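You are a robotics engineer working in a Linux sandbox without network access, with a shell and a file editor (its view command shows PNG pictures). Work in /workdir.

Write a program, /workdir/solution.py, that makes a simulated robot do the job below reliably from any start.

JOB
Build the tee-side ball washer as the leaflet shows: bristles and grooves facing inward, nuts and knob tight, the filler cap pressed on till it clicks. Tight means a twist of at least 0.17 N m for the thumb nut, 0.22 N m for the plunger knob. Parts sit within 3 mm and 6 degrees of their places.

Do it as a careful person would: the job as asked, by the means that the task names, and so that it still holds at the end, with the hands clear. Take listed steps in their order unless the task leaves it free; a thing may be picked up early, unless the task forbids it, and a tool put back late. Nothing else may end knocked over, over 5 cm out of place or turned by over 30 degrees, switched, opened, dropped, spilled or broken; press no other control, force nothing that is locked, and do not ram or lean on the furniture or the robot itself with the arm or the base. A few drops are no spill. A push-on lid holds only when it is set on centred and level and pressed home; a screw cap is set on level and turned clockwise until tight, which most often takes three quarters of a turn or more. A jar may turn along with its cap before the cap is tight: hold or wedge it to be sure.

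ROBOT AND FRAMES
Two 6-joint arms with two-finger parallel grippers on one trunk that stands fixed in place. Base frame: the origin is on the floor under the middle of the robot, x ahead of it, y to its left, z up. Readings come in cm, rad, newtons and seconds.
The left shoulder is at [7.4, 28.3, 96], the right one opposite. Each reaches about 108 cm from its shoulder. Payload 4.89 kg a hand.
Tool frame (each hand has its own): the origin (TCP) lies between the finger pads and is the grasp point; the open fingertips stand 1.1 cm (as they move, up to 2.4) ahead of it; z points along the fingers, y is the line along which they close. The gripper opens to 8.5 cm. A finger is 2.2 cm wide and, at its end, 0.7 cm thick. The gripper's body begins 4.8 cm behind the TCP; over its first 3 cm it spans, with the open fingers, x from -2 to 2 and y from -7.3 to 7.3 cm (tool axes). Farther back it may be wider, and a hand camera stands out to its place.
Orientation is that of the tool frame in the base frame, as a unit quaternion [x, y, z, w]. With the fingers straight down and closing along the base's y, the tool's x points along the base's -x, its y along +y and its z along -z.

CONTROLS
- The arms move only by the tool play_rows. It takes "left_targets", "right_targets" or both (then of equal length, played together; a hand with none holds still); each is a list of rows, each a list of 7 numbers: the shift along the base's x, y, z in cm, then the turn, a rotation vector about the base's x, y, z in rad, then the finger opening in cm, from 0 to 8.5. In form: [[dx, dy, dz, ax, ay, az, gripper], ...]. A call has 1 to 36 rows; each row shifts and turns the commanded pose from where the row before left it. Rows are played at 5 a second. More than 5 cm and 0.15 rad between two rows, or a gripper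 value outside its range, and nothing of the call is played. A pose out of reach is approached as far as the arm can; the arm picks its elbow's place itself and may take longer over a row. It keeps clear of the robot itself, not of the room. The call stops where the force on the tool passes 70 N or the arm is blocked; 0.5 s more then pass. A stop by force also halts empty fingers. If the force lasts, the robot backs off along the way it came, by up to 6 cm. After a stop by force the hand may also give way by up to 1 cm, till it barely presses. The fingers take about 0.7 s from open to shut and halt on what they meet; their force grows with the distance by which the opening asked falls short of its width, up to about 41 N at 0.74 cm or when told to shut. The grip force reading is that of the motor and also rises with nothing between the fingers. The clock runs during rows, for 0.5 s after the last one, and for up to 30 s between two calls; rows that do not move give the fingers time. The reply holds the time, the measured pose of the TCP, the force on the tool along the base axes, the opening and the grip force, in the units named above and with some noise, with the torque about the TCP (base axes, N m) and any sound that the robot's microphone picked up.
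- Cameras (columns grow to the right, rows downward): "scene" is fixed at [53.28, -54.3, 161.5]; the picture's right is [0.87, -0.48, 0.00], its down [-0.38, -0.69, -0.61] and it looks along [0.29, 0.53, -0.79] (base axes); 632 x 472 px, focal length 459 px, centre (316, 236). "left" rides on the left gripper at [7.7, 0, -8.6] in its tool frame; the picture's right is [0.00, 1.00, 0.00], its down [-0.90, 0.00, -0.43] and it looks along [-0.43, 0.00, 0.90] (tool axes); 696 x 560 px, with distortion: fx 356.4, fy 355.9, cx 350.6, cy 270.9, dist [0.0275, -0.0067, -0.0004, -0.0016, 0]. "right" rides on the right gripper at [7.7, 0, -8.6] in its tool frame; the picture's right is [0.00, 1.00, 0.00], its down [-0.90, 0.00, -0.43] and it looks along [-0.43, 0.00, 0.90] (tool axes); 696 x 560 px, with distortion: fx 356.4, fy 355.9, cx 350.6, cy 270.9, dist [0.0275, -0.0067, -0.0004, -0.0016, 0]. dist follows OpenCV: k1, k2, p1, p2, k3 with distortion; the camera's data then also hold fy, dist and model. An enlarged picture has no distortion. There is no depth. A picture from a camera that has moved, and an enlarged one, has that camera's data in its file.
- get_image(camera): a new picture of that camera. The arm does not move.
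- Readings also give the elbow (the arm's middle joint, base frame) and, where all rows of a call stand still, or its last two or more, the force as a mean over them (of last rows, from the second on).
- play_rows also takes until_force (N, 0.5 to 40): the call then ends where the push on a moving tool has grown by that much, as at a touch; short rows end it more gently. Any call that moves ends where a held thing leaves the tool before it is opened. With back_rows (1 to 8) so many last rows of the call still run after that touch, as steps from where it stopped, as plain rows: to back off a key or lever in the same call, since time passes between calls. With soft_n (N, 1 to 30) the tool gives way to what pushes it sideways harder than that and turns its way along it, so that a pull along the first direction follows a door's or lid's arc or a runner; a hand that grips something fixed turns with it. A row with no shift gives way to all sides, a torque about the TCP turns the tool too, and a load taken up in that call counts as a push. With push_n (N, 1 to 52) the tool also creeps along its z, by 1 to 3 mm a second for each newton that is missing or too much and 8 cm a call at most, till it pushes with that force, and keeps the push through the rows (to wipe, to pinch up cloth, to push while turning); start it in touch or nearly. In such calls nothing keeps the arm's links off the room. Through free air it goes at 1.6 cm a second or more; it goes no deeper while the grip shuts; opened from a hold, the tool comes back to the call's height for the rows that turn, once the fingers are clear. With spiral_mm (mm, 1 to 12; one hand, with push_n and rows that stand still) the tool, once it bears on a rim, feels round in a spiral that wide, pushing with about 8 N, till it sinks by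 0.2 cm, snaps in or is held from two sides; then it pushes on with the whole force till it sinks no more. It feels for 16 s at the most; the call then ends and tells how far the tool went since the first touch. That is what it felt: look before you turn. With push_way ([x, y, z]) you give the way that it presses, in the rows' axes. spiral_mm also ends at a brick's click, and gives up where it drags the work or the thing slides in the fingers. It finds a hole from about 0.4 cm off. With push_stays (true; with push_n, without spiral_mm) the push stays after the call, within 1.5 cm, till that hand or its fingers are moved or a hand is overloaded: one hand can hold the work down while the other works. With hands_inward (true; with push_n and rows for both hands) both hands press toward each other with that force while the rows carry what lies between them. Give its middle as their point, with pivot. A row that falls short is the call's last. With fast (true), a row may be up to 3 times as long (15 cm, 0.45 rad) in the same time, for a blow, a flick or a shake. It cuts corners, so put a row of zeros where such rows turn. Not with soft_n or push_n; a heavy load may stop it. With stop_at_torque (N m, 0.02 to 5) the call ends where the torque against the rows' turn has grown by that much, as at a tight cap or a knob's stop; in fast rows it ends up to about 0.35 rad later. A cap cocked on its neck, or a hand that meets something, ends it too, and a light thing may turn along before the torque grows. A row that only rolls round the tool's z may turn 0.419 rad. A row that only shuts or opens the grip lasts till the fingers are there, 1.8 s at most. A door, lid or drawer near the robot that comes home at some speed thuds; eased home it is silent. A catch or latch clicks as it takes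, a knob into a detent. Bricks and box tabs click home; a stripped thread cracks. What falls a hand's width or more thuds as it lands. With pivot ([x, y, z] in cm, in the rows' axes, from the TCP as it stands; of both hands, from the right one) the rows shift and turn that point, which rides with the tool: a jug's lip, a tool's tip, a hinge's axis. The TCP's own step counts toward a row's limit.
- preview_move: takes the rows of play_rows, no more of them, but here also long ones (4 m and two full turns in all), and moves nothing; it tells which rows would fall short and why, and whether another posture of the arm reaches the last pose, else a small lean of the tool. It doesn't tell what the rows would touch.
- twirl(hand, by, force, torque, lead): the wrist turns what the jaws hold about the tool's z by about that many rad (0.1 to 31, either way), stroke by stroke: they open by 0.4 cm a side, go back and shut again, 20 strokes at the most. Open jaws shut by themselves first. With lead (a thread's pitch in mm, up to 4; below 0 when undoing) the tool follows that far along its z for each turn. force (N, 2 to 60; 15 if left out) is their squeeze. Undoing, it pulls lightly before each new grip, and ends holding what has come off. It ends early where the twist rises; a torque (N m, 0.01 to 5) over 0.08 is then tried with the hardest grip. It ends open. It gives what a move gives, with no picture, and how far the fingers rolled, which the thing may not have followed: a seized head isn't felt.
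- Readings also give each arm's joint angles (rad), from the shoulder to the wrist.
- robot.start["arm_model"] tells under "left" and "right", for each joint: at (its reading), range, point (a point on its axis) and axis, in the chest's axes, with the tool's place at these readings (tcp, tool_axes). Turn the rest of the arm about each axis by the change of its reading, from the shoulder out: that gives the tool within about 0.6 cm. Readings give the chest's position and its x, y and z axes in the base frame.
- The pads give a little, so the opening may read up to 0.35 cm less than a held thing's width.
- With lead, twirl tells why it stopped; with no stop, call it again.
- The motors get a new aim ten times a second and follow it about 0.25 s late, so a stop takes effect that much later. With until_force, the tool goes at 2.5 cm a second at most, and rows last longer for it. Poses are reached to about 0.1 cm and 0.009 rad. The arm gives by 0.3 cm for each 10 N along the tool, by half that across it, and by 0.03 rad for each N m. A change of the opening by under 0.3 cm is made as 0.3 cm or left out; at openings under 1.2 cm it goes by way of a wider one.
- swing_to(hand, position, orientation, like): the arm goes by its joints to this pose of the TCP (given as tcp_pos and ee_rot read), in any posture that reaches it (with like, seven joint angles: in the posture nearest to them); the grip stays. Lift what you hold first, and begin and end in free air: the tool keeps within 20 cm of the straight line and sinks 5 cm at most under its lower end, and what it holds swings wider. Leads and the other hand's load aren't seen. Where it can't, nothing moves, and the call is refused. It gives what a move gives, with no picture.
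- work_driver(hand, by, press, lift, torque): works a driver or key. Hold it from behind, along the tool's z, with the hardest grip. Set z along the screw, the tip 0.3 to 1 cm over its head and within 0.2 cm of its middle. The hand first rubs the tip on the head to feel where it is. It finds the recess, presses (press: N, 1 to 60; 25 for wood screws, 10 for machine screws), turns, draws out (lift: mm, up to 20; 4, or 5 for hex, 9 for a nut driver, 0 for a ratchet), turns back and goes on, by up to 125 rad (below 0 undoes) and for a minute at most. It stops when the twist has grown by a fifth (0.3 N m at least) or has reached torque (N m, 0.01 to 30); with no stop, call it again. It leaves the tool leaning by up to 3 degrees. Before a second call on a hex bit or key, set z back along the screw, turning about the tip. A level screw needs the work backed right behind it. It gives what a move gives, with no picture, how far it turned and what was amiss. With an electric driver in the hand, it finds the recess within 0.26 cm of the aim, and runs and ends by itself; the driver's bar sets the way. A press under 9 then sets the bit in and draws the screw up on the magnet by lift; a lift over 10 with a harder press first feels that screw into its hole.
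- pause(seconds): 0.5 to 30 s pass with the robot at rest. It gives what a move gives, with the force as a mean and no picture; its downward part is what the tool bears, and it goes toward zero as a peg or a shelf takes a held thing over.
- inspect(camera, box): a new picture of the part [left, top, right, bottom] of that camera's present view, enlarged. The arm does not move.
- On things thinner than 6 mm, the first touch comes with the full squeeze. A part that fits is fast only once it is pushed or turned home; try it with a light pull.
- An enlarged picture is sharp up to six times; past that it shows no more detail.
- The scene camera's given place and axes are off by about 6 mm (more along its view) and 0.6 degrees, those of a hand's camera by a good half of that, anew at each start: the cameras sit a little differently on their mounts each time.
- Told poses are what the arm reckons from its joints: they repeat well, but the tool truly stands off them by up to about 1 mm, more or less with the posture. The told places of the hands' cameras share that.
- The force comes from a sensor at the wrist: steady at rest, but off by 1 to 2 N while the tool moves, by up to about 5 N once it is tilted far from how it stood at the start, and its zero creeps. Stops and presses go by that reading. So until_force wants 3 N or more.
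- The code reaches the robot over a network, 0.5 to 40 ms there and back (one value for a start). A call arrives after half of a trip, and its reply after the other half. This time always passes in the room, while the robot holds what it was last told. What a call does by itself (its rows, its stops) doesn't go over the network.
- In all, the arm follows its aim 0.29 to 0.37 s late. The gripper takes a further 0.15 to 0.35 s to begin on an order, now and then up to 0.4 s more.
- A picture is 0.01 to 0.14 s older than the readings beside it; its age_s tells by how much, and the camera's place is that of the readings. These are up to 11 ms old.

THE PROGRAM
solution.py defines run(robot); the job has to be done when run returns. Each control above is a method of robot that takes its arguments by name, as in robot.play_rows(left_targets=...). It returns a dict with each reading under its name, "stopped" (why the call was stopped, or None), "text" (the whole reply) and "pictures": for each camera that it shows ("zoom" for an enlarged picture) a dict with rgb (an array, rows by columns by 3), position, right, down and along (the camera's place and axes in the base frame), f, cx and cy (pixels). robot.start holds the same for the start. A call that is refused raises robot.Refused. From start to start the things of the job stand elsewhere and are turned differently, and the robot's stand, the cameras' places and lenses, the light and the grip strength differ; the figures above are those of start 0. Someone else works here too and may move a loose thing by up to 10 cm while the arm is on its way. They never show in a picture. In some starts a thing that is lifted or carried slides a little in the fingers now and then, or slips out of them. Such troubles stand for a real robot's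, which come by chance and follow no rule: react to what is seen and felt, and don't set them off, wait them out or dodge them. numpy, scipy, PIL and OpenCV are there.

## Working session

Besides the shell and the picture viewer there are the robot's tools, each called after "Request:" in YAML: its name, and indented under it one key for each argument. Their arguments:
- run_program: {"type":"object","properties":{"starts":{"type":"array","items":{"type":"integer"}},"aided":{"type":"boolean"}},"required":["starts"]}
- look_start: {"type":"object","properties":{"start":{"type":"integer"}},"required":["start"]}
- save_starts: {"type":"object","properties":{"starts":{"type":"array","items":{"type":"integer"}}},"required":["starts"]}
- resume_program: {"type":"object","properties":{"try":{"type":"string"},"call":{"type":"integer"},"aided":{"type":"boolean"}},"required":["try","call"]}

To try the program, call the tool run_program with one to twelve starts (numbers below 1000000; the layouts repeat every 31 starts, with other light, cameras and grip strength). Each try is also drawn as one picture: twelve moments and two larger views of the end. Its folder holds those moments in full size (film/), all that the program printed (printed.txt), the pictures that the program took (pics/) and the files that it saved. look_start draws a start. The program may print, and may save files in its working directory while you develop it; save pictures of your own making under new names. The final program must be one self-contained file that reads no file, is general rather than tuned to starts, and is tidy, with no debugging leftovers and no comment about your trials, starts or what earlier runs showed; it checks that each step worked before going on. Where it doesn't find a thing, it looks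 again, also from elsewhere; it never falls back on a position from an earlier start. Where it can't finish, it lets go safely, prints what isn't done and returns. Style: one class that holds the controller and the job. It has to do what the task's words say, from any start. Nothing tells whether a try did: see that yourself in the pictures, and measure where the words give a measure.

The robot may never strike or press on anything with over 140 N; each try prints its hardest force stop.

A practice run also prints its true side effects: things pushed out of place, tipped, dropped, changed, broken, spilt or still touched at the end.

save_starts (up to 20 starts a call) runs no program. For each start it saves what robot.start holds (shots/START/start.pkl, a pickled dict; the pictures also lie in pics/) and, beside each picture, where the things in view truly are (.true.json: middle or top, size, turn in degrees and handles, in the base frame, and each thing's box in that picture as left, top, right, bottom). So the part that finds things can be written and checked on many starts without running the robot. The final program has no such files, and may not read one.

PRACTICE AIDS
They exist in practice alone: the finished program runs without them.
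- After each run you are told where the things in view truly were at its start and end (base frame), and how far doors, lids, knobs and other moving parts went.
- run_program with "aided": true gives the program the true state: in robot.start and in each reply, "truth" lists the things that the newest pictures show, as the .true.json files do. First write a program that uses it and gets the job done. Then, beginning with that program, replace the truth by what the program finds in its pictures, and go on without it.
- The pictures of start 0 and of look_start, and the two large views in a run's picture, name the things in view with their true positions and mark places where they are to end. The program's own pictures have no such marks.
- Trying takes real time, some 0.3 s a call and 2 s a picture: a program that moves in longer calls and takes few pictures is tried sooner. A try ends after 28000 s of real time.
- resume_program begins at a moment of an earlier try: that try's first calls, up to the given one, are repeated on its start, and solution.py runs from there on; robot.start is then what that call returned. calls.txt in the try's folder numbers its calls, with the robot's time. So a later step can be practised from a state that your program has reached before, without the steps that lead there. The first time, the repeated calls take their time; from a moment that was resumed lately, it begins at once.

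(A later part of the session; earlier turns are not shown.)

```bash
cd /workdir && cat src/m_core.py src/o_run.py; cat dev/tail.py dev/full.py dev/sub.py
```

```text
class Washer:
    """The controller and the job."""

    def __init__(self, robot):
        self.robot = robot
        self.mishaps = (RuntimeError, ValueError, cv2.error, robot.Refused)
        self.reading = robot.start
        chest = pose(robot.start['chest position'], np.array(robot.start['chest axes'], float).T)
        self.hands = []
        for name, side in (('left', 1), ('right', -1)):
            lens = robot.start['pictures'][name]
            self.hands.append(Record(
                name=name, side=side, base=apply(chest, robot.start['arm_model'][name]['point'][0]),
                wall=NEAREST_WALL, opening=WIDE, held=None, mount=Record(error=np.eye(4), bench=None), f=lens['f'],
                centre=np.array([lens['cx'], lens['cy']]), size=np.array(np.shape(lens['rgb'])[1::-1])))
        self.left, self.right = self.hands
        self.things = []                        # each with a kind, a pose and a state
        self.tub = self.block = None
        self.bench = Record(top=np.ones(CELLS, bool), cloud=np.zeros((0, 3)))
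        self.lost = []                          # things that are to be sought near where they were last
        self.misses = []                        # places where a close look found nothing
        self.failed = []                        # tool poses of grasps that went wrong
        self.surveys = 0
        self.covered = self.clicked = False

    # ------------------------------------------------------------ moving

    def read(self, hand, what):
        return np.array(self.reading[f'{hand.name}_{what}'], float)

    def tool(self, hand):
        return pose(self.read(hand, 'tcp_pos'), Rotation.from_quat(self.read(hand, 'ee_rot')).as_matrix())

    def rows(self, hand, poses):
        poses = [self.tool(hand), *poses]
        poses[1:] = [T for a, b in zip(poses, poses[1:]) for T in line(a, b, 4.9, 0.148)]
        return [[*map(float, b[:3, 3] - a[:3, 3]), *map(float, turn_between(a, b)), float(hand.opening)]
                for a, b in zip(poses, poses[1:])]

    def send(self, rows, **options):
        """Plays the rows of one or both hands; tells why they stopped, or None."""
        count = max(map(len, rows.values()))
        rows = {f'{name}_targets': r + [[0] * 6 + r[-1][6:]] * (count - len(r)) for name, r in rows.items()}
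        for first in range(0, count, 36):
            self.reading = self.robot.play_rows(**{k: r[first:first + 36] for k, r in rows.items()}, **options)
            self.clicked |= any(sound in str(self.reading.get('heard')) for sound in ('snap', 'click'))
            if self.reading['stopped']:
                return self.reading['stopped']
        return None

    def play(self, hand, poses, opening=None, **options):
        if opening is not None:
            hand.opening = float(np.clip(opening, 0, WIDE))
        return self.send({hand.name: self.rows(hand, poses or [self.tool(hand)])}, **options)

    def move(self, hand, poses, opening=None, **options):
        """Plays a move that has to run to its end."""
        stopped = self.play(hand, poses, opening, **options)
        if stopped:
            raise RuntimeError(stopped)

    def cloud(self, without=()):
        """Points on everything that stands on the bench."""
        return np.concatenate([self.bench.cloud] + [apply(thing.pose, MODELS[thing.kind].cloud)
                                                    for thing in self.others(*without)])

    def others(self, *without):
        return [thing for thing in self.things if thing.state != 'held' and not any(thing is w for w in without)]

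    def room(self, hand, T, boxes, cloud):
        """The room that the hand and its load have at a pose."""
        room = min(clearance(hand, T, boxes, cloud))
        if hand.held:
            room = min(room, load_clearance(hand.held.kind, T @ hand.held.in_hand, cloud))
        return room

    def route(self, hand, goal, opening):
        """Poses that lead to a goal over everything that stands in the way."""
        start, cloud = self.tool(hand), self.cloud()
        boxes = gripper_boxes(hand.held.hold.width) if hand.held else gripper_boxes(opening, hand.opening)

        def room(T):
            return self.room(hand, T, boxes, cloud)

        def way_out(T):
            """The nearest pose behind T, along the tool, from which the hand can rise."""
            least = min(1.0, room(T) - 0.15)
            behind = (shifted(T, -back * T[:3, 2]) for back in range(0, 14, 2))
            return next((B for B in behind if all(room(shifted(B, Z * h)) >= least for h in range(1, 19, 2))), T)

        def free(T, ample):
            wanted = min([ample] + [there - 0.15 + 0.25 * np.linalg.norm(T[:2, 3] - at) for at, there in ends])
            return reaches(hand, T, spare) and room(T) >= wanted

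        spare = next((spare for spare in np.arange(-0.7, -15, -1) if reaches(hand, start, spare + 0.2)), -0.7)
        out, into = way_out(start), way_out(goal)
        ends = [(T[:2, 3], room(T)) for T in (start, out, into, goal)]
        for ample, upright in product((2.2, 1.0, 0.3), (False, True)):
            for height in [0, *np.arange(min(out[2, 3], into[2, 3]) + 3, 124, 3.0)]:
                tops = [drawn_in(hand, shifted(T, Z * (height - T[2, 3]))) if T[2, 3] < height else T
                        for T in (out, into)]
                plumb = [drawn_in(hand, rolled(hand, T[:3, 3], -Z, roll_of(hand, T))) for T in tops if upright]
                corners = [start, out, tops[0], *plumb, tops[1], into, goal]
                legs = list(zip(corners, corners[1:]))
                if all(free(T, ample) for a, b in legs for T in glide(hand, a, b, 2.0, 0.12)[:-1]):
                    return [T for a, b in legs for T in glide(hand, a, b)]
        raise RuntimeError(f'the {hand.name} hand has no free way')

    def free_fingers(self, hand, opening):
        """Raises a hand till its fingers have room to go to an opening."""
        T, boxes, cloud = self.tool(hand), gripper_boxes(hand.opening, opening), self.cloud()
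        if abs(opening - hand.opening) > 0.2:
            rise = next((r for r in range(12) if clearance(hand, shifted(T, Z * r), boxes, cloud)[0] > 0.7), 0)
            if rise:
                self.move(hand, line(T, shifted(T, Z * rise), 1.5))

    def travel(self, hand, goal, opening=None):
        """Takes a hand to a pose, once the other one is out of its way."""
        other = self.right if hand is self.left else self.left
        if self.tool(other)[1, 3] * other.side < 44 or self.tool(other)[0, 3] > 56:
            self.park(other)
        self.go(hand, goal, opening)

    def go(self, hand, goal, opening=None):
        opening = hand.opening if opening is None or hand.held else opening
        self.free_fingers(hand, opening)
        self.move(hand, self.route(hand, goal, opening) + [goal], opening)
        if np.linalg.norm(self.tool(hand)[:3, 3] - goal[:3, 3]) > 1.0:
            raise RuntimeError(f'the {hand.name} hand fell short')

    def park(self, hand):
        roll = np.clip(roll_of(hand, self.tool(hand)), -2.0, 2.0)
        self.go(hand, rolled(hand, PARKED[hand.side], -Z, roll))

    # ------------------------------------------------------------ looking

    def look(self, hand, at=None, radius=None):
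        """A picture without distortion: of the whole view, or enlarged around a place."""
        T, half = self.tool(hand), hand.size / 2
        middle = half
        if at is not None:
            q = apply(inverse(T @ CAMERA), at)
            half = half * np.clip(hand.f * radius * np.linalg.norm(q) / max(q[2], 1) ** 2 / half[1], 1 / 6, 1)
            middle = np.clip(q[:2] / max(q[2], 1) * hand.f + hand.centre, half, hand.size - half)
        box = [int(round(v)) for v in (*(middle - half), *(middle + half))]
        view = make_view(self.robot.inspect(camera=hand.name, box=box)['pictures']['zoom'], hand.mount)
        fingers = gripper_boxes(float(self.read(hand, 'opening'))).corners[5:]
        view.hidden = [([convex(corners) for corners in fingers], T, 0.06)]
        if hand.held:
            view.hidden.append((MODELS[hand.held.kind].solids, T @ hand.held.in_hand, 0.06))
        return view

    def viewpoint(self, hand, at, distance, unlike=(), roll=None, slant=0.0, without=()):
        """A tool pose from which the camera sees a place, from another side than the given eyes."""
        now, cloud = self.tool(hand), self.cloud()
        wish, keen = (roll_of(hand, now), 0.8) if roll is None else (roll, 5.0)
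        outward = unit((at - hand.base) * (1, 1, 0))
        options = []
        for lean in np.radians((0, 16, 32, 46, 58, -16)):
            z = unit(outward * np.sin(lean) - Z * np.cos(lean) + slant * np.cross(Z, outward))
            for turn in (np.clip(wish, -2.8, 2.8), *np.linspace(-2.8, 2.8, 9)):
                R = rolled(hand, at - z * 10, z, turn)[:3, :3]
                for aside in (0, -0.38, 0.38):
                    ray = R @ unit(np.array([-0.25, aside, 1]))
                    for far in (1, 1.35, 1.8):
                        T = pose(at - ray * distance * far - R @ CAMERA[:3, 3], R)
                        alike = sum(max(0, 36 - angle(ray, at - eye)) / 4 for eye in unlike)
                        options.append(((angle(ray, -Z) / 25) ** 2 + keen * abs(turn - wish) + alike + 4 * (far - 1)
                                        + abs(lean) + np.linalg.norm(T[:3, 3] - now[:3, 3]) / 40, T))
        bodies = [(MODELS[o.kind].solids, o.pose, 0.8) for o in self.others(*without) if o.state != 'loose']
        usable = []
        for _, T in sorted(options, key=lambda option: option[0]):
            if reaches(hand, T, 1.0) and T[2, 3] > BENCH + 8 and self.room(hand, T, OPEN_HAND, cloud) > 2.2:
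                if not screened(at[None] + Z, (T @ CAMERA)[:3, 3], bodies)[0]:
                    return T
                usable.append(T)
        if not usable:
            raise RuntimeError(f'the {hand.name} camera cannot get near enough')
        return usable[0]

    def close_views(self, hand, at, radius, count=2, without=(), unlike=()):
        """Pictures of a place, each from another side than the others and than the given views."""
        views = []
        for _ in range(count):
            eyes = [view.told[:3, 3] for view in (*unlike, *views)]
            self.travel(hand, self.viewpoint(hand, at, 17 + 0.7 * radius, eyes, without=without), WIDE)
            views.append(self.look(hand, at, radius))
        return views

    def wide_views(self):
        """Four pictures of the whole bench; each further survey takes them from elsewhere."""
        x, slant, shift = ((69, 0.05, 0), (66, 0.12, -6), (73, 0.0, 3))[self.surveys % 3]
        self.surveys += 1
        views = []
        for places in ((44, -16), (15, -45)):
            rows = {}
            for hand, y in zip(self.hands, places):
                goal = frame((x, y + shift, 121), (slant, 0, -1), Y)
                opening = hand.opening if hand.held else WIDE
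                self.free_fingers(hand, opening)
                way, hand.opening = self.route(hand, goal, opening), opening
                rows[hand.name] = self.rows(hand, way + [goal])
            self.send(rows)
            views += [self.look(hand) for hand in self.hands]
        for k, hand in enumerate(self.hands):
            hand.mount.bench = np.mean([bench_colour(view) for view in views[k::2]], 0)
        return views

    def add(self, kind, T, state):
        self.things.append(Record(kind=kind, pose=T, state=state, seat=None, doubted=False))
        return self.things[-1]

    def forget(self, thing):
        self.things = [other for other in self.things if other is not thing]

    def lose(self, thing):
        self.forget(thing)
        self.lost.append(thing)

    def standing(self, views, kind, others=(), least=0.4):
        """The pose of the tub or the brush block, which stand level on the bench; None if it isn't seen."""
        shape, starts = MODELS[kind], []
        turns = [level(0, 0, 0, degrees) for degrees in range(0, 360 // len(PARTS[kind].twins), 5)]
        for _, T in sightings(views, kind, self.bench.top, others)[:2]:
            starts += silhouette_search(views, kind, apply(T, shape.middle), 4.0, turns, [BENCH + shape.middle[2]],
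                                        others)
        chosen = []
        for _, T in sorted(starts, key=lambda start: -start[0]):
            if len(chosen) < 4 and all(apart(kind, T, other) > 18 or np.linalg.norm(T[:3, 3] - other[:3, 3]) > 3
                                       for other in chosen):
                chosen.append(T)
        results = [fit(views, kind, T @ pose(turn=twin), ON_BENCH, (1.0, 0.8, 0.6, 0.4, 0.3, 0.2), others)
                   for T in chosen for twin in PARTS[kind].twins]
        best = max(results, key=lambda result: result.evidence, default=None)
        return best.pose if best and best.found > least else None

    @staticmethod
    def carry(stand, riders, T):
        for thing in riders:
            thing.pose = T @ inverse(stand.pose) @ thing.pose
        stand.pose = T

    def set_tub(self, T):
        self.carry(self.tub, [thing for thing in self.things if thing.state == 'fitted'], T)

    def calibrate(self, hand):
        """Finds how the hand's camera truly sits, from views of the tub all round."""
        at, views = apply(self.tub.pose, (0, 0, FLANGE + 0.5)), []
        for distance, roll, slant in ((21, -2.4, 0), (30, -1.2, 0.5), (21, 0, -0.5), (30, 1.2, 0.5), (21, 2.4, 0)):
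            eyes = [view.told[:3, 3] for view in views[-1:]]
            self.travel(hand, self.viewpoint(hand, at, distance, eyes, roll, slant * hand.side, [self.tub]), WIDE)
            views.append(self.look(hand, at, 9.5))
        start, results = self.standing(views, 'tub', self.others(self.tub), 0), []
        for twin in () if start is None else PARTS['tub'].twins:
            hand.mount.error, before = hand.mount.error.copy(), hand.mount.error
            results.append(fit(views, 'tub', start @ pose(turn=twin), ON_BENCH, COARSE + FINE + FINE[-1:],
                               self.others(self.tub), mount=hand.mount))
            results[-1].error, hand.mount.error = hand.mount.error, before
        best = max(results, key=lambda result: result.found, default=None)
        if best is None or best.found < 0.6:
            raise RuntimeError('the tub does not show clearly')
        hand.mount.error = best.error
        self.set_tub(best.pose)

    def see_bench(self, views):
        self.bench = surroundings(views, self.others())
        self.left.wall = self.bench.wall

    def take_stock(self, views):
        """Finds the loose parts in the wide views."""
        self.things = [thing for thing in self.things if thing.state != 'loose']
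        self.see_bench(views)
        area = morph(self.bench.top, cv2.MORPH_ERODE, 1.0)
        for kind in ('cover', 'gasket', 'paddle', 'strip', 'rail', 'knob', 'bumper', 'cap', 'nut'):
            wanted = self.missing(kind)
< truncated lines 278-361 >
... range(3):
            views = self.wide_views()
            tub = self.standing(views, 'tub')
            rack = None if tub is None else self.standing(views, 'rack', [Record(kind='tub', pose=tub)])
            if rack is not None:
                break
        else:
            raise RuntimeError('the tub or the brush block is not to be seen')
        self.things = []
        self.tub = self.add('tub', tub, 'standing')
        self.block = block = self.add('rack', rack, 'standing')
        self.see_bench(views)
        for hand in self.hands[::-1]:
            self.calibrate(hand)
        at = apply(rack, (0, 0, 9))
        close = self.close_views(self.nearer_hand(at), at, 14, without=[block])
        starts = [rack, self.standing(views, 'rack', [self.tub]), self.standing(close, 'rack', [self.tub])]
        seen = max((fit(close, 'rack', T, ON_BENCH, (0.8, 0.6, 0.4, 0.3, 0.2, 0.12), [self.tub])
                    for T in starts if T is not None), key=lambda result: result.evidence)
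        if seen.found < 0.55:
            raise RuntimeError('the brush block does not show clearly')
        block.kind, block.pose = 'block', seen.pose
        for kind, T in RACKED:
            self.add(kind, seen.pose @ T, 'racked')
        self.take_stock(views)

    # ------------------------------------------------------------ mishaps

    def back_off(self, hand):
        """Takes a hand up and away from whatever it is at; what it has lost is to be sought anew."""
        thing = hand.held
        self.play(hand, [])
        if thing and self.read(hand, 'opening') < 0.3:
            hand.held = None
            if thing.seat is None:
                thing.pose = self.tool(hand) @ thing.in_hand
                self.lose(thing)
            else:
                thing.pose, thing.state = self.tub.pose @ thing.seat, 'fitted'
        T = self.tool(hand)
        if hand.held:
            low = apply(T @ thing.in_hand, MODELS[thing.kind].corners)[:, 2].min()
            rise = 2.0 if thing.seat is None else max(0.0, BENCH + self.height() + 2.0 - low)
            self.play(hand, line(T, shifted(T, Z * rise), 0.5), until_force=20)
            thing.seat = None
        elif self.room(hand, T, OPEN_HAND, self.cloud()) < 2.2:
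            if self.read(hand, 'opening') > hand.opening + 0.2:
                self.play(hand, [], self.read(hand, 'opening') + 0.8)
            self.play(hand, line(T, shifted(T, -4 * T[:3, 2]), 0.5), until_force=15)

    def follow(self, views, stand):
        """Brings the place of the tub or of the brush block up to date, with what stands in it."""
        riders = [thing for thing in self.things if thing.state == ('fitted' if stand is self.tub else 'racked')]
        seen = fit(views, stand.kind, stand.pose, ON_BENCH, (0.4, 0.3, 0.2), self.others(stand))
        if seen.found < 0.5 or np.linalg.norm((seen.pose - stand.pose)[:3, 3]) > 0.5:
            T = self.standing(views, stand.kind, [t for t in self.others(stand, *riders) if t.state != 'loose'], 0.3)
            if T is not None:
                self.carry(stand, riders, min((T, T @ level(0, 0, 0, 180)),
                                              key=lambda T: np.linalg.norm(turn_between(stand.pose, T))))
        elif stand is self.block and not riders:
            return
        at = apply(stand.pose, Z * 2 * MODELS[stand.kind].middle[2])
        close = self.close_views(self.nearer_hand(at), at, 13, without=[stand, *riders])
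        seen = fit(close, stand.kind, stand.pose, ON_BENCH, (1.0, 0.7, 0.5, 0.35) + FINE, self.others(stand))
        if seen.found > 0.45:
            self.carry(stand, riders, seen.pose)

    def recover(self, keep):
        """Frees the hands after a mishap, save of a part to be kept, and looks at everything anew."""
        for hand in self.hands:
            self.back_off(hand)
        if self.block is None or self.block.kind == 'rack':
            return
        views = self.wide_views()
        self.follow(views, self.tub)
        self.follow(views, self.block)
        self.lost = [thing for thing in self.lost if self.missing(thing.kind) > 0
                     and not self.hunt(thing.kind, apply(thing.pose, MODELS[thing.kind].middle))]
        self.take_stock(views)
        for hand in self.hands:
            if hand.held and hand.held.kind != keep:
                self.set_down(hand)

    def persist(self, step, kind=None, *arguments):
        """Does a step, and does it again after a mishap."""
        trouble = None
        for attempt in range(8):
            try:
                if trouble:
                    self.recover(kind if attempt % 2 else None)
                return step(kind, *arguments) if kind else step()
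            except self.mishaps as error:
                trouble = error
                print(f'Trouble: {error}')
        raise RuntimeError(trouble)

    # ------------------------------------------------------------ the job

    def build(self):
        done = 0
        try:
            self.persist(self.get_bearings)
            self.persist(self.bring_tub_near)
            for kind, seat in STEPS:
                self.persist(self.fit_part, kind, seat)
                done += 1
            print('The ball washer is built.')
        except RuntimeError as error:
            print(f'Giving up: {error}. Not done: ' + ', '.join(PARTS[kind].name for kind, _ in STEPS[done:]) + '.')
        for hand in self.hands:
            self.withdraw(hand)

    def withdraw(self, hand):
        """Leaves a hand empty and clear of the work."""
        for step in (self.back_off, lambda hand: hand.held and self.set_down(hand), self.park):
            try:
                step(hand)
            except self.mishaps as error:
                print(f'Trouble: {error}')


def run(robot):
    Washer(robot).build()


# ================= dev tail
import pickle, time, traceback, json
np.set_printoptions(precision=3, suppress=True, linewidth=200)
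T0 = time.time()
LOG = open('log.txt', 'w')
def log(*a):
    print(f'[{W.robot.n} {W.reading["clock"]:.0f}s/{time.time()-T0:.0f}]', *a, file=LOG, flush=True)
def ps(T): return f"{T[:3,3].round(2)} yaw {yaw_of(T):.1f} tilt {angle(T[:3,2],Z):.1f}"
def fs(r): return 'None' if r is None else f"{ps(r.pose)} found {r.found:.2f} n {r.count} ev {r.evidence:.2f} ov {getattr(r,'overlap',0):.2f}"
def extra(r):
    t = ' | '.join(l for l in r['text'].split('\n') if l and not l.startswith(('left', 'right', 'clock', 'chest', 'truth', 'picture')))
    if 'changed by as much as was asked' in t: t = t[:17] + ' TOUCH ' + ' '.join(t.split('|')[1:])
    return t[:500]
def state(hand):
    r = W.reading; h = hand.name
    return f"{r[h+'_tcp_pos']} F {r[h+'_force']} T {r[h+'_ft_torque']} op {r[h+'_opening']} gf {r[h+'_grip_force']} {extra(r)}"
class Proxy:
    def __init__(s, robot, n): s.r = robot; s.n = n; s.start = robot.start; s.Refused = robot.Refused; s.truth = {}
    def __getattr__(s, name):
        f = getattr(s.r, name)
        def g(**kw):
            out = f(**kw); s.n += 1
            opts = {k: v for k, v in kw.items() if not k.endswith('targets')}
            if name in ('inspect', 'get_image'):
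                if out.get('truth'): s.truth = out['truth']
            elif out.get('stopped') or (opts and 'until_force' not in opts) or extra(out):
                W.reading = out
                h = kw.get('hand') or ('left' if 'left_targets' in kw else 'right')
                log('   >', name.replace('play_rows', 'rows'), h[0], *(f'{k}={v}' for k, v in opts.items() if k != 'hand'), state(W.left if h == 'left' else W.right))
            return out
        return g
def save_state(tag):
    d = {k: v for k, v in W.__dict__.items() if k not in ('robot', 'reading', 'mishaps')}
    pickle.dump((d, W.reading | {'pictures': None}), open(f'state_{W.robot.n}.pkl', 'wb')); log('SAVED', tag)
def wrap(name, before=None, after=None):
    f = getattr(Washer, name)
    def g(self, *a, **k):
        if before: before(self, *a, **k)
        t = time.process_time()
        try: r = f(self, *a, **k)
        except Exception as e:
            log('   EXC in', name, repr(e)); raise
        if after: after(self, r, time.process_time() - t, *a, **k)
        return r
    setattr(Washer, name, g)
_fit = fit
VIEWS = []
def fit(views, kind, T, *a, **k):
    r = _fit(views, kind, T, *a, **k)
    if kind == 'rack' and len(views) == 2 or 'mount' in k: log('   fit', kind, fs(r))
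    if len(views) == 1 and not (len(a) > 3 and a[1][0] > 0.5):
        log('   fit', kind, views[0].n, f'{r.pose[:3,3].round(2)} y{yaw_of(r.pose):.1f} f{r.found:.2f} n{r.count} d', (r.pose[:3, 3] - T[:3, 3]).round(2), np.degrees(turn_between(T, r.pose)).round(1))
        pickle.dump(([(v.n, v.mount, v.hidden) for v in views], kind, T, a, k, r), open(f'fit_{views[-1].n}_{kind}.pkl', 'wb'))
    return r
_recognise = recognise
def recognise(views, kind, *a, **k):
    t = time.process_time(); r = _recognise(views, kind, *a, **k)
    if len(a[3])>1:
        log('   recognise', kind, [v.n for v in views], fs(r), f'{time.process_time()-t:.1f}s')
        pickle.dump(([(v.n, v.mount, v.hidden) for v in views], kind, None, a, k, r), open(f'rec_{views[-1].n}_{kind}.pkl', 'wb'))
    return r
def _tag(self, r, t, *a, **k): r.n = self.robot.n
wrap('look', after=_tag)
wrap('calibrate', after=lambda s, r, t, hand, *a: log('calibrate', hand.name, ps(s.tub.pose), hand.mount.error[:3, 3], turn_between(np.eye(4), hand.mount.error) * 1000))
def _stock(s, r, t, views):
    pickle.dump(([(v.n, v.mount, v.hidden) for v in views], s.things, s.bench), open(f'stock_{s.robot.n}.pkl', 'wb'))
    log(f'stock {t:.1f}s', [v.n for v in views], '; '.join(f"{x.kind} {apply(x.pose, MODELS[x.kind].middle).round(1)} {yaw_of(x.pose):.0f}/{angle(x.pose[:3,2],Z):.0f}" for x in s.things if x.state in ('loose', 'standing')))
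wrap('take_stock', after=_stock)
def begin(robot, resume=None):
    global W
    if resume:
        W = Washer.__new__(Washer); d, reading = pickle.load(open(resume, 'rb')); W.__dict__.update(d)
        W.robot = Proxy(robot, int(resume.split('_')[-1][:-4])); W.reading = reading; relink(W); W.mishaps = (RuntimeError, ValueError, cv2.error, robot.Refused)
    else:
        W = Washer(Proxy(robot, 0))
    return W
def _pick(r):
    return 'None' if r is None else f"{r.hand.name} tool {ps(r.tool)} w {r.hold.width} op {r.opening} cost {r.cost:.1f}"
_picks = picks
def picks(hands, thing, *a):
    t = time.process_time(); r = _picks(hands, thing, *a); log('  picks', thing.kind, _pick(r), f'{time.process_time()-t:.1f}s'); return r
wrap('take', after=lambda s, r, t, thing, pick: log('  took', thing.kind, state(pick.hand)))
wrap('measure_load', after=lambda s, r, t, hand: log('  in_hand', hand.held.in_hand[:3, 3], np.degrees(hand.held.in_hand[:3, 2]).round(1), 'op', s.read(hand, 'opening')))
wrap('best_stand', after=lambda s, r, t: log('stand', s.tub.pose[:2, 3], '->', r.place, [x.kind for x in r.in_way], f'cost {r.cost:.1f} {t:.1f}s'))

KIND={'washer tub':'tub','lid gasket':'gasket','washer cover':'cover','splash bumper':'bumper','thumb nut':'nut','plunger knob':'knob','ball paddle':'paddle','guide rail':'rail','brush strip':'strip','filler cap':'cap'}
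def true_off(kind, T):
    c = apply(T, MODELS[kind].middle)
    ts = [t for t in W.robot.truth if KIND.get(t['name']) == kind] if isinstance(W.robot.truth, list) else []
    if not ts: return ''
    t = min(ts, key=lambda t: np.linalg.norm(t['centre'] - c))
    return f"TRUE-EST {(t['centre'] - c).round(2)} yaw {t['yaw']} tilt {t['tilt']} (est {yaw_of(T):.1f} {angle(T[:3,2],Z):.1f})"
wrap('measure_load', after=lambda s, r, t, hand: log('   load', true_off(hand.held.kind, s.tool(hand) @ hand.held.in_hand)))
wrap('gauge', after=lambda s, r, t, hand, thing: log(f'  gauge {thing.kind} {r:.2f}', true_off(thing.kind, thing.pose)))
wrap('fit_part', before=lambda s, kind, seat: log('STEP', kind), after=lambda s, r, t, kind, seat: save_state('done ' + kind))
wrap('fetch', after=lambda s, r, t, *a: save_state('fetched'))
wrap('put_on', after=lambda s, r, t, *a: save_state('put on'))
wrap('get_bearings', after=lambda s, r, t: save_state('bearings'))
wrap('bring_tub_near', after=lambda s, r, t: save_state('near'))
wrap('recover', before=lambda s, keep: (log('TROUBLE', LAST[0][-300:]), save_state('trouble')))
LAST = ['']
for _n in ('fit_part', 'get_bearings', 'bring_tub_near', 'recover'):
    def _mk(f):
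        def g(*a, **k):
            try: return f(*a, **k)
            except Exception as e: LAST[0] = repr(e) + ' @ ' + ' < '.join(x.name for x in traceback.extract_tb(e.__traceback__)[::-1] if x.name != 'g'); raise
        return g
    setattr(Washer, _n, _mk(getattr(Washer, _n)))
def relink(w):
    for t in w.things:
        if getattr(t, 'seat', None) is not None or t.state == 'fitted':
            ref = t.seat if getattr(t, 'seat', None) is not None else inverse(w.tub.pose) @ t.pose
            t.seat = min((s for k, s in STEPS if k == t.kind), key=lambda s: np.linalg.norm(s[:3, 3] - ref[:3, 3]))
        else: t.seat = None
        if t.kind == 'block': w.block = t
    w.__dict__.setdefault('clicks', 0); w.__dict__.setdefault('failed', []); [h.__dict__.setdefault('wall', cell_place(np.argwhere(w.bench.top)).max(0)[1] + 5.5) for h in w.hands]; w.__dict__.setdefault('covered', bool(w.fitted('cover')))
def steps(w, which):
    try:
        for k in which: w.persist(w.fit_part, *STEPS[k])
    except Exception: log(traceback.format_exc())

wrap('hunt', after=lambda s, r, t, kind, place: log('  hunt', kind, place[:2].round(0), 'None' if r is None else f'{r.state} {ps(r.pose)} ' + true_off(kind, r.pose), f'{t:.0f}s'))
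wrap('locate', after=lambda s, r, t, thing: r and log('  located', thing.kind, true_off(thing.kind, thing.pose)))
_glimpses = glimpses
def glimpses(views, kind, *a):
    r = _glimpses(views, kind, *a); log('   glimpses', [v.n for v in views], np.round(r[:3], 1).tolist())
    pickle.dump(([(v.n, v.mount, v.hidden) for v in views], kind, None, a, {}, r), open(f'gli_{views[-1].n}_{kind}.pkl', 'wb'))
    return r
_parking = parking
def parking(*a):
    r = _parking(*a)
    if len(a) == 7: log('  parking', 'None' if r is None else f'{ps(r.rest)} lift {r.lift:.2f} cost {r.cost:.1f}')
    return r
_dragging = dragging
def dragging(*a):
    t = time.process_time(); r = _dragging(*a); log('  dragging', r and (r.hand.name, ps(r.tool), r.way), f'{time.process_time()-t:.1f}s'); return r
def run(robot):
    w=begin(robot)
    try: w.build()
    except Exception: log(traceback.format_exc()); print('CRASH')
def sub(f,a,b):
    f='/workdir/'+f; s=open(f).read(); assert s.count(a)==1,(f,s.count(a),a); open(f,'w').write(s.replace(a,b))
def swap(f,a,b,new):
    f='/workdir/'+f; s=open(f).read(); i=s.index(a); j=s.index(b,i+1) if b else len(s); open(f,'w').write(s[:i]+new+s[j:])
A,B,C,D,P,M,N,O='src/a_geometry.py src/b_vision.py src/c_find.py src/d_arm.py src/e_plan.py src/m_core.py src/n_job.py src/o_run.py'.split()
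```

```bash
cd /workdir && ls runs | tail -20; ls runs/044_start1111 | head; sed -n '500,560p' runs/044_start1111/calls.txt | cut -c1-260; cat runs/044_start1111/printed.txt; ls dev/states; for f in dev/y1.py dev/y2.py dev/y3.py; do echo "== $f"; cat $f; done
```

```text
043_start1104
043_start1107
043_start1108
043_start1111
043_start1115
044_start1085
044_start1088
044_start1089
044_start1090
044_start1091
044_start1093
044_start1094
044_start1096
044_start1097
044_start1099
044_start1100
044_start1111
045_start1094
046_start1111
047_start1111
calls.txt
film
film.png
pics
printed.txt
solution.py
500 1653.4 s play_rows
501 1653.4 s inspect
502 1658.7 s play_rows
503 1660.0 s play_rows
504 1661.5 s play_rows
505 1663.2 s play_rows
506 1663.2 s inspect
507 1666.8 s play_rows
508 1666.9 s inspect
509 1670.5 s play_rows
510 1670.6 s inspect
511 1673.3 s play_rows
512 1674.4 s play_rows
513 1675.8 s play_rows
514 1677.1 s play_rows
515 1677.1 s inspect
516 1681.4 s play_rows
517 1681.4 s inspect
518 1682.1 s inspect
519 1683.5 s play_rows
520 1685.5 s play_rows
521 1686.4 s play_rows
522 1687.5 s play_rows
523 1690.8 s play_rows
524 1692.2 s play_rows
525 1693.5 s play_rows
526 1695.0 s play_rows
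527 1696.4 s play_rows
528 1696.5 s inspect
529 1699.5 s play_rows
530 1756.8 s twirl
531 1758.6 s play_rows
532 1758.7 s inspect
533 1760.9 s play_rows
534 1828.1 s twirl
535 1829.9 s play_rows
536 1829.9 s inspect
537 1832.1 s play_rows
538 1883.9 s twirl
539 1885.7 s play_rows
540 1885.7 s inspect
541 1886.7 s play_rows
542 1888.1 s play_rows
543 1889.0 s play_rows
544 1893.0 s play_rows
Trouble: the thumb nut is not where it was
The ball washer is built.
end_044_start1111.pkl
== dev/y1.py
def arm_points(hand,T):
    arm=posture(hand,T[:3,3],T[:3,2]); outer=hand.side*np.cross(Z,arm.ahead)
    end=arm.heel+12.7*outer; d=end-(hand.base-0.7*outer); L=np.linalg.norm(d); u=d/L
    a=(42.5**2-39.2**2+L*L)/(2*L); up=unit(Z-u*u[2]); elbow=end-d+a*u+np.sqrt(max(0,42.5**2-a*a))*up
    return arm,end,elbow,outer
def selfroom(hand,T,op):
    arm,end,elbow,outer=arm_points(hand,T); b=gripper_boxes(op); out=[]
    for P in (np.linspace(arm.heel,end+3*outer,9),np.linspace(end,elbow,20)):
        q=apply(inverse(T),P); d=np.linalg.norm((abs(q[:,None]-b.middle)-b.half).clip(0),axis=2); d[:,2]=99; out.append((round(float(d.min()),1),int(d.min(0).argmin())))
    return out
def run(robot):
    w=begin(robot); h=w.right
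    w.move(w.left,glide(w.left,w.tool(w.left),rolled(w.left,np.array([46.,47,108]),-Z,0.19)))
    home=rolled(h,np.array([64.,-18,112]),-Z,0)
    bad=pose([64.81,-10.42,112],Rotation.from_quat([0.787,-0.323,0.486,0.2]).as_matrix())
    def err(T): return round(float(np.linalg.norm((w.tool(h)-T)[:3,3])),2), round(float(np.linalg.norm(turn_between(T,w.tool(h)))),3)
    tests=[rolled(h,bad[:3,3],bad[:3,2],r) for r in (0,-0.6,0.6,2.9,-2.9,2.3,-2.4,1.2,-1.2,roll_of(h,bad),1.6)]
    for T in tests:
        try:
            a=rolled(h,home[:3,3],-Z,roll_of(h,T))
            w.move(h,glide(h,w.tool(h),a)+[a],3.0)
            s1=w.play(h,glide(h,w.tool(h),T)+[T]); e1=err(T); j=w.reading['right_joint angles']
            s2=w.play(h,[],8.5); e2=err(T)
            print('roll %.2f'%roll_of(h,T),selfroom(h,T,3),selfroom(h,T,8.5),j,'arrive',e1,'open',e2,w.reading['right_joint angles'] if e2[0]>0.4 else '',s1,s2)
            w.play(h,[],3.0)
            w.play(h,glide(h,w.tool(h),a)+[a],3.0)
            if err(a)[0]>1:
                w.reading=robot.swing_to(hand='right',position=list(map(float,home[:3,3])),orientation=list(map(float,Rotation.from_matrix(home[:3,:3]).as_quat())),like=[0.2,0.2,0,1.5,1.7,1.57,0])
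        except Exception as e: print('EXC',repr(e))
== dev/y2.py
def run(robot):
    w=begin(robot); w.get_bearings()
    rng=np.random.default_rng(int(abs(w.tub.pose[0,3])*1000))
    def own(h,T): return own_room(h,T,posture(h,T[:3,3],T[:3,2]))
    def err(h,T): return round(float(np.linalg.norm((w.tool(h)-T)[:3,3])),2), round(float(np.linalg.norm(turn_between(T,w.tool(h)))),3)
    cloud=w.cloud(); worst=[]; n=0
    for h in w.hands:
        for k in range(45):
            while True:
                at=np.array([rng.uniform(58,100),rng.uniform(-45,50),rng.uniform(82,102)])
                z=unit(rng.normal(size=3))
                if z[2]>-0.3: continue
                T=rolled(h,at,z,rng.uniform(-2.97,2.97))
                if not reaches(h,T): continue
                arm=posture(h,at,z); side=h.side*z@np.cross(Z,arm.ahead)
                idle=min(np.hypot(*(j-PARKED[-h.side])[:2]) for j in (arm.wrist,arm.heel))
                if not [own(h,T)<2.3,own(h,T)<2.3 and abs(roll_of(h,T)+0.7)>0.7,side<-0.85,z[2]>-0.75,idle<23][k%5]: continue
                if w.room(h,T,OPEN_HAND,cloud)<(0.15 if k%5==3 else 2.4) or min(clearance(h,T,OPEN_HAND,cloud[np.linalg.norm(cloud-at,axis=1)<16]))<2: continue
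                if k%5!=3 or rod_distance(cloud,arm.heel,arm.end)<9 or rod_distance(cloud,arm.end,elbow_of(h,arm))<7: break
            try:
                t=time.process_time(); c=w.reading['clock']
                w.travel(h,T,2.0 if k%2 else 8.5); e1=err(h,T); t=time.process_time()-t
                s=w.play(h,[],8.5 if k%2 else 2.0); e2=err(h,T); n+=1
                line_=f"{h.name} {k%5} {at.round(0)} z {z.round(2)} side {side:.2f} roll {roll_of(h,T):.1f} own {own(h,T):.1f} idle {idle:.0f} {w.reading[h.name+'_joint angles']} {e1} {e2} {s} cpu {t:.1f} dt {w.reading['clock']-c:.0f}"
                log(line_); worst.append(max(e1[0],e2[0]))
                if s or max(e1[0],e2[0])>0.25 or max(e1[1],e2[1])>0.025: print(line_)
            except Exception as e:
                print('EXC',w.robot.n,h.name,at.round(0),z.round(2),f'side {side:.2f} roll {roll_of(h,T):.1f}',repr(e)[:300],w.reading[h.name+'_joint angles'])
    print(n,'poses; worst',max(worst))
    for h in w.hands[::-1]: w.park(h)
== dev/y3.py
def run(robot):
    r=robot.start
    def show(t):
        print(t,r['left_tcp_pos'],r['left_force'],'op',r['left_opening'],r['left_grip_force'],str(r['stopped'])[:60])
    T=pose(r['left_tcp_pos'],Rotation.from_quat(r['left_ee_rot']).as_matrix()); print(T.round(2), r['right_tcp_pos'])
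    for op in (3.79,1.79): print('lowest',op,apply(T,gripper_boxes(op).corners)[...,2].min()-BENCH)
    show('start')
    for op in (2.2,1.8,1.5,1.2,0):
        r=robot.play_rows(left_targets=[[0,0,0,0,0,0,op]]); show(op)
    r=robot.play_rows(left_targets=[[0,0,0.6,0,0,0,0]]); r=robot.play_rows(left_targets=[[0,0,0,0,0,0,3.79]]); r=robot.play_rows(left_targets=[[0,0,-0.6,0,0,0,3.79]]); show('again')
    for k in range(9):
        r=robot.play_rows(left_targets=[[0,0,-0.06,0,0,0,3.79]]+[[0,0,0,0,0,0,3.79]]*2); show('down')
        if r['left_force'][2]>8: break
    robot.inspect(camera='left',box=[200,200,500,440])
    r=robot.play_rows(left_targets=[[0,0,0,0,0,0,0]]); show('shut')
    robot.inspect(camera='left',box=[200,200,500,440])
    r=robot.play_rows(left_targets=[[0,0,0.5,0,0,0,0]]*4); show('lift')
    robot.inspect(camera='left',box=[200,200,500,440])
```

```bash
cd /workdir && cat runs/047*/printed.txt | cut -c1-420; ls runs/047*
```

```text
right skew 79.44418696017192 [('washer tub', -33.0), ('ball paddle', -33.0), ('splash bumper', 44.0), ('plunger knob', 84.0)]
right skew 70.04304995980445 [('washer tub', -33.0), ('ball paddle', -35.0), ('splash bumper', 33.0), ('plunger knob', 73.0)]
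right skew 61.65134327368193 [('washer tub', -33.0), ('ball paddle', -33.0), ('splash bumper', 32.0), ('plunger knob', 72.0)]
right skew 58.91091701187869 [('washer tub', -33.0), ('ball paddle', -33.0), ('splash bumper', 30.0), ('plunger knob', 70.0)]
after 55.98372452314678 [('washer tub', -33.0), ('ball paddle', -32.0), ('splash bumper', 28.0), ('plunger knob', 68.0)]
[548 1904s/60]    > rows r stop_at_torque=0.4 [71.2, 7.37, 91.17] F [-0.6, -0.1, 0.7] T [-0.05, -0.07, 0.0] op 7.6 gf 19.1 stopped in row 6 (right hand): the torque grew by the amount asked; the commanded pose is now the measured one

[556 1918s/97]    > rows r stop_at_torque=0.4 [71.17, 7.42, 91.16] F [-0.2, 0.0, 0.8] T [0.0, -0.07, 0.0] op 7.64 gf 19.7 stopped in row 3 (right hand): the torque grew by the amount asked; the commanded pose is now the measured one

[564 1933s/132]    > rows r stop_at_torque=0.4 [71.19, 7.43, 91.2] F [0.1, 0.6, 0.7] T [-0.01, -0.04, -0.03] op 7.64 gf 19.6 stopped in row 4 (right hand): the torque grew by the amount asked; the commanded pose is now the measured one

[575 1952s/177]    > rows r stop_at_torque=0.4 [71.18, 7.41, 91.28] F [-0.2, -0.3, 0.9] T [0.01, -0.1, -0.02] op 7.64 gf 19.1 stopped in row 4 (right hand): the torque grew by the amount asked; the commanded pose is now the measured one

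[581 1974s/234]    > twirl r by=15.0 force=15 torque=0.3 lead=1.25 [71.2, 7.47, 94.48] F [0.1, 0.5, 0.7] T [-0.09, -0.02, -0.01] op 5.6 gf 0.1 fingers rolled: 0.087 | strokes: 2 | stopped: the twist at the wrist rose to the torque asked for


calls.txt
film
film.png
fit_542_bumper.pkl
fit_542_cover.pkl
fit_552_bumper.pkl
fit_552_cover.pkl
fit_560_bumper.pkl
fit_560_cover.pkl
fit_568_bumper.pkl
fit_568_cover.pkl
fit_579_cover.pkl
fit_579_knob.pkl
fit_579_paddle.pkl
fit_583_cover.pkl
fit_583_knob.pkl
fit_583_paddle.pkl
fit_584_bumper.pkl
fit_584_cover.pkl
log.txt
pics
printed.txt
solution.py
```

```bash
cd /workdir/dev && cat w2.py && python w2.py 044_start1111:500:541 && cat ../src/d_arm.py
```

```text
from lib import *
ims=[]
for spec in sys.argv[1:]:
    s,a,b=spec.split(':'); run=glob.glob(f'/workdir/runs/*{s}')[-1] if '_' not in s else '/workdir/runs/'+s
    calls=[int(l.split()[0]) for l in open(f'{run}/calls.txt') if l.split()[-1]=='inspect']
    for n in [c for c in calls if int(a)<=c<=int(b)]:
        p=loadpic(picfile(run,n)); im=p['rgb'][:,:,::-1].copy()
        im=cv2.resize(im,(260,208),interpolation=cv2.INTER_AREA); cv2.putText(im,s[-4:]+' '+str(n),(3,16),0,.55,(0,255,255),2); ims.append(im)
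mont(ims,7,'/tmp/m.png'); print(len(ims))
11


# ---------------------------------------------------------------- arm and gripper

CAMERA = frame((7.6, 0, -8.7), (-0.43, 0, 0.903), (-0.903, 0, -0.43))      # in the tool frame
UPPER_ARM, FOREARM, SIDE_STEP, WRIST_LINK, TOOL_LENGTH = 42.5, 39.2, 13.4, 10.0, 24.2
STRETCH, ROLL = 80.6, 2.97                      # limits of shoulder-to-wrist distance and last joint
WIDE = 8.5
PARKED = {1: np.array([46.0, 47.0, 108.0]), -1: np.array([46.0, -47.0, 108.0])}     # where an idle hand waits


def posture(hand, at, z):
    """The wrist of an arm whose tool stands at a place and points along z."""
    wrist = at - TOOL_LENGTH * z
    d = wrist - hand.base
    heading = np.arctan2(d[1], d[0]) + hand.side * np.arcsin(min(1, SIDE_STEP / np.hypot(d[0], d[1])))
    ahead, left = np.array([[np.cos(heading), np.sin(heading), 0], [-np.sin(heading), np.cos(heading), 0]])
    link = unit(np.cross(z, left))
    heel = wrist - WRIST_LINK * link
    end = heel + SIDE_STEP * hand.side * left
    return Record(wrist=wrist, heel=heel, end=end, link=link, ahead=ahead, stretch=np.linalg.norm(end - hand.base),
                  leftmost=max(end[1] + 7, wrist[1] + 8, at[1] + 11))


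def elbow_of(hand, arm):
    """The elbow, which stands over the line from the shoulder to the forearm's end."""
    back = unit(hand.base - arm.end)
    cosine = np.clip((FOREARM ** 2 + arm.stretch ** 2 - UPPER_ARM ** 2) / (2 * FOREARM * arm.stretch), -1, 1)
    return arm.end + FOREARM * (cosine * back + np.sqrt(1 - cosine ** 2) * unit(Z - back * back[2]))


def roll_of(hand, T):
    link = posture(hand, T[:3, 3], T[:3, 2]).link
    return float(np.arctan2(np.cross(-link, T[:3, 0]) @ T[:3, 2], -link @ T[:3, 0]))


def rolled(hand, at, z, roll):
    """The tool pose at which the last joint stands at roll."""
    link = posture(hand, at, z).link
    return frame(at, z, np.sin(roll) * link - np.cos(roll) * np.cross(z, link))


def fingertip(opening):
    """How far the fingertips stand ahead of the TCP."""
    return float(np.sqrt(5.75 ** 2 - (3.7 - (WIDE - opening) / 2) ** 2) - 3.3)


def gripper_boxes(*openings):
    """Boxes in the tool frame that hold the hand at and between these openings, and the room that each wants."""
    tip, inner, outer = max(map(fingertip, openings)), min(openings) / 2, max(openings) / 2
    rows = [(-4.2, 4.2, -4.2, 4.2, -20.0, -10.8, 0.5), (-2.0, 2.0, -7.3, 7.3, -11.0, -7.0, 0.4),
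            (-2.0, 2.0, -3.8, 3.8, -7.0, -5.2, 0.3), (2.0, 10.3, -1.8, 1.8, -12.0, -8.6, 0.5),
            (-5.7, -2.0, -2.5, 2.5, -12.4, -8.7, 0.5)]
    for x, thick, back, front, room in ((1.1, 0.7, tip - 0.6, tip, 0), (1.1, 1.3, tip - 4.3, tip - 0.6, 0),
                                        (1.9, 3.2, -7.0, tip - 4.0, 0.2)):
        rows += [(-x, x, inner, outer + thick, back, front, room), (-x, x, -outer - thick, -inner, back, front, room)]
    rows = np.array(rows)
    low, high = rows[:, 0:6:2], rows[:, 1:6:2]
    signs = np.array([(x, y, z) for x in (-1, 1) for y in (-1, 1) for z in (-1, 1)])
    middle, half = (low + high) / 2, (high - low) / 2
    return Record(middle=middle, half=half, room=rows[:, 6], corners=middle[:, None] + half[:, None] * signs)


OPEN_HAND = gripper_boxes(WIDE)


def box_distance(points, middle, half):
    if not len(points):
        return 99.0
    out = abs(points - middle) - half
    return float((np.linalg.norm(out.clip(0), axis=1) + out.max(1).clip(None, 0)).min())


def rod_distance(points, a, b):
    along = ((points - a) @ (b - a) / ((b - a) @ (b - a))).clip(0, 1)
    return box_distance(points - np.outer(along, b - a), a, 0)


def own_room(hand, T, arm):
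    """The room between the open hand, less its flange, and its own forearm and wrist."""
    axes = np.r_[np.linspace(arm.heel, 1.2 * arm.end - 0.2 * arm.heel, 9),
                 np.linspace(arm.end, elbow_of(hand, arm), 20)]
    out = abs(apply(inverse(T), axes)[:, None] - OPEN_HAND.middle[1:]) - OPEN_HAND.half[1:]
    return float(np.linalg.norm(out.clip(0), axis=2).min()) - 5.0


def reaches(hand, T, spare=0.0):
    """Whether an arm can take a pose, clear of the wall, of the idle hand and of itself."""
    arm = posture(hand, T[:3, 3], T[:3, 2])
    return (24 < arm.stretch < STRETCH - spare and arm.leftmost < hand.wall - spare and T[2, 2] < -0.3
            and all(np.hypot(*(joint - PARKED[-hand.side])[:2]) > 20 + spare for joint in (arm.wrist, arm.heel))
            and abs(roll_of(hand, T)) < ROLL - 0.03 * spare and own_room(hand, T, arm) > 1.8 + 0.5 * spare)


def clearance(hand, T, boxes, cloud, enough=3.0):
    """The room between hand or arm and the cloud, and between them and the bench."""
    corners = apply(T, boxes.corners)
    arm = posture(hand, T[:3, 3], T[:3, 2])
    lowest = min(arm.wrist[2], arm.heel[2]) - 8
    over_bench = min((corners[..., 2].min(1) - boxes.room).min(), lowest) - BENCH
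    high = cloud[cloud[:, 2] > lowest - enough]
    rods = ((arm.wrist, arm.heel, 8.0), (arm.heel, arm.end, 8.0), (arm.end, elbow_of(hand, arm), 6.0))
    room = min([enough] + [rod_distance(high, a, b) - radius for a, b, radius in rods])
    low, top = corners.min((0, 1)) - enough, corners.max((0, 1)) + enough
    cloud = cloud[cloud[:, 2] > low[2]]
    local = apply(inverse(T), cloud[((cloud > low) & (cloud < top)).all(1)])
    for middle, half, wanted in zip(boxes.middle, boxes.half, boxes.room):
        near = local[abs(local[:, 2] - middle[2]) < half[2] + enough]
        room = min(room, box_distance(near, middle, half) - wanted)
    return room, over_bench


def load_clearance(kind, T, cloud, enough=3.0):
    """The room around a carried thing, the bench included."""
    shape = MODELS[kind]
    bottom = apply(T, shape.corners)[:, 2].min()
    near = apply(inverse(T), cloud[cloud[:, 2] > bottom - enough])
    return min(enough, bottom - BENCH, box_distance(near, shape.middle, shape.half))


def glide(hand, A, B, step=4.6, turn=0.14):
    """Poses from A to B, slower at both ends, with the last joint going the direct way."""
    roll_a, roll_b = roll_of(hand, A), roll_of(hand, B)
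    lean = swing(A[:3, 2], B[:3, 2])

    def between(s):
        z = pose(turn=lean * s)[:3, :3] @ A[:3, 2]
        return rolled(hand, A[:3, 3] + s * (B[:3, 3] - A[:3, 3]), z, roll_a + s * (roll_b - roll_a))

    probes = [between(s) for s in np.linspace(0, 1, 9)]
    fastest = 8 * max(np.linalg.norm(turn_between(a, b)) for a, b in zip(probes, probes[1:]))
    count = int(np.ceil(max(np.linalg.norm(B[:3, 3] - A[:3, 3]) / step, fastest / turn) - 0.02))
    if count <= 0:
        return []
    return [between(s) for s in (np.arange(count) + 0.5) / count] + [B]


def line(A, B, step=1.0, turn=0.1):
    """Evenly spaced poses along the straight way from A to B."""
    shift, rotation = B[:3, 3] - A[:3, 3], turn_between(A, B)
    count = max(1, int(np.ceil(max(np.linalg.norm(shift) / step, np.linalg.norm(rotation) / turn))))
    return [shifted(turned(A, rotation * s, A[:3, 3]), shift * s) for s in np.arange(1, count + 1) / count]


def drawn_in(hand, T):
    """The pose, moved toward the shoulder as far as needed to be within reach."""
    at, z, roll = T[:3, 3].copy(), T[:3, 2], roll_of(hand, T)
    for _ in range(40):
        arm = posture(hand, at, z)
        if arm.stretch < STRETCH:
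            break
        at -= 0.7 * arm.ahead
    return rolled(hand, at, z, roll)
```

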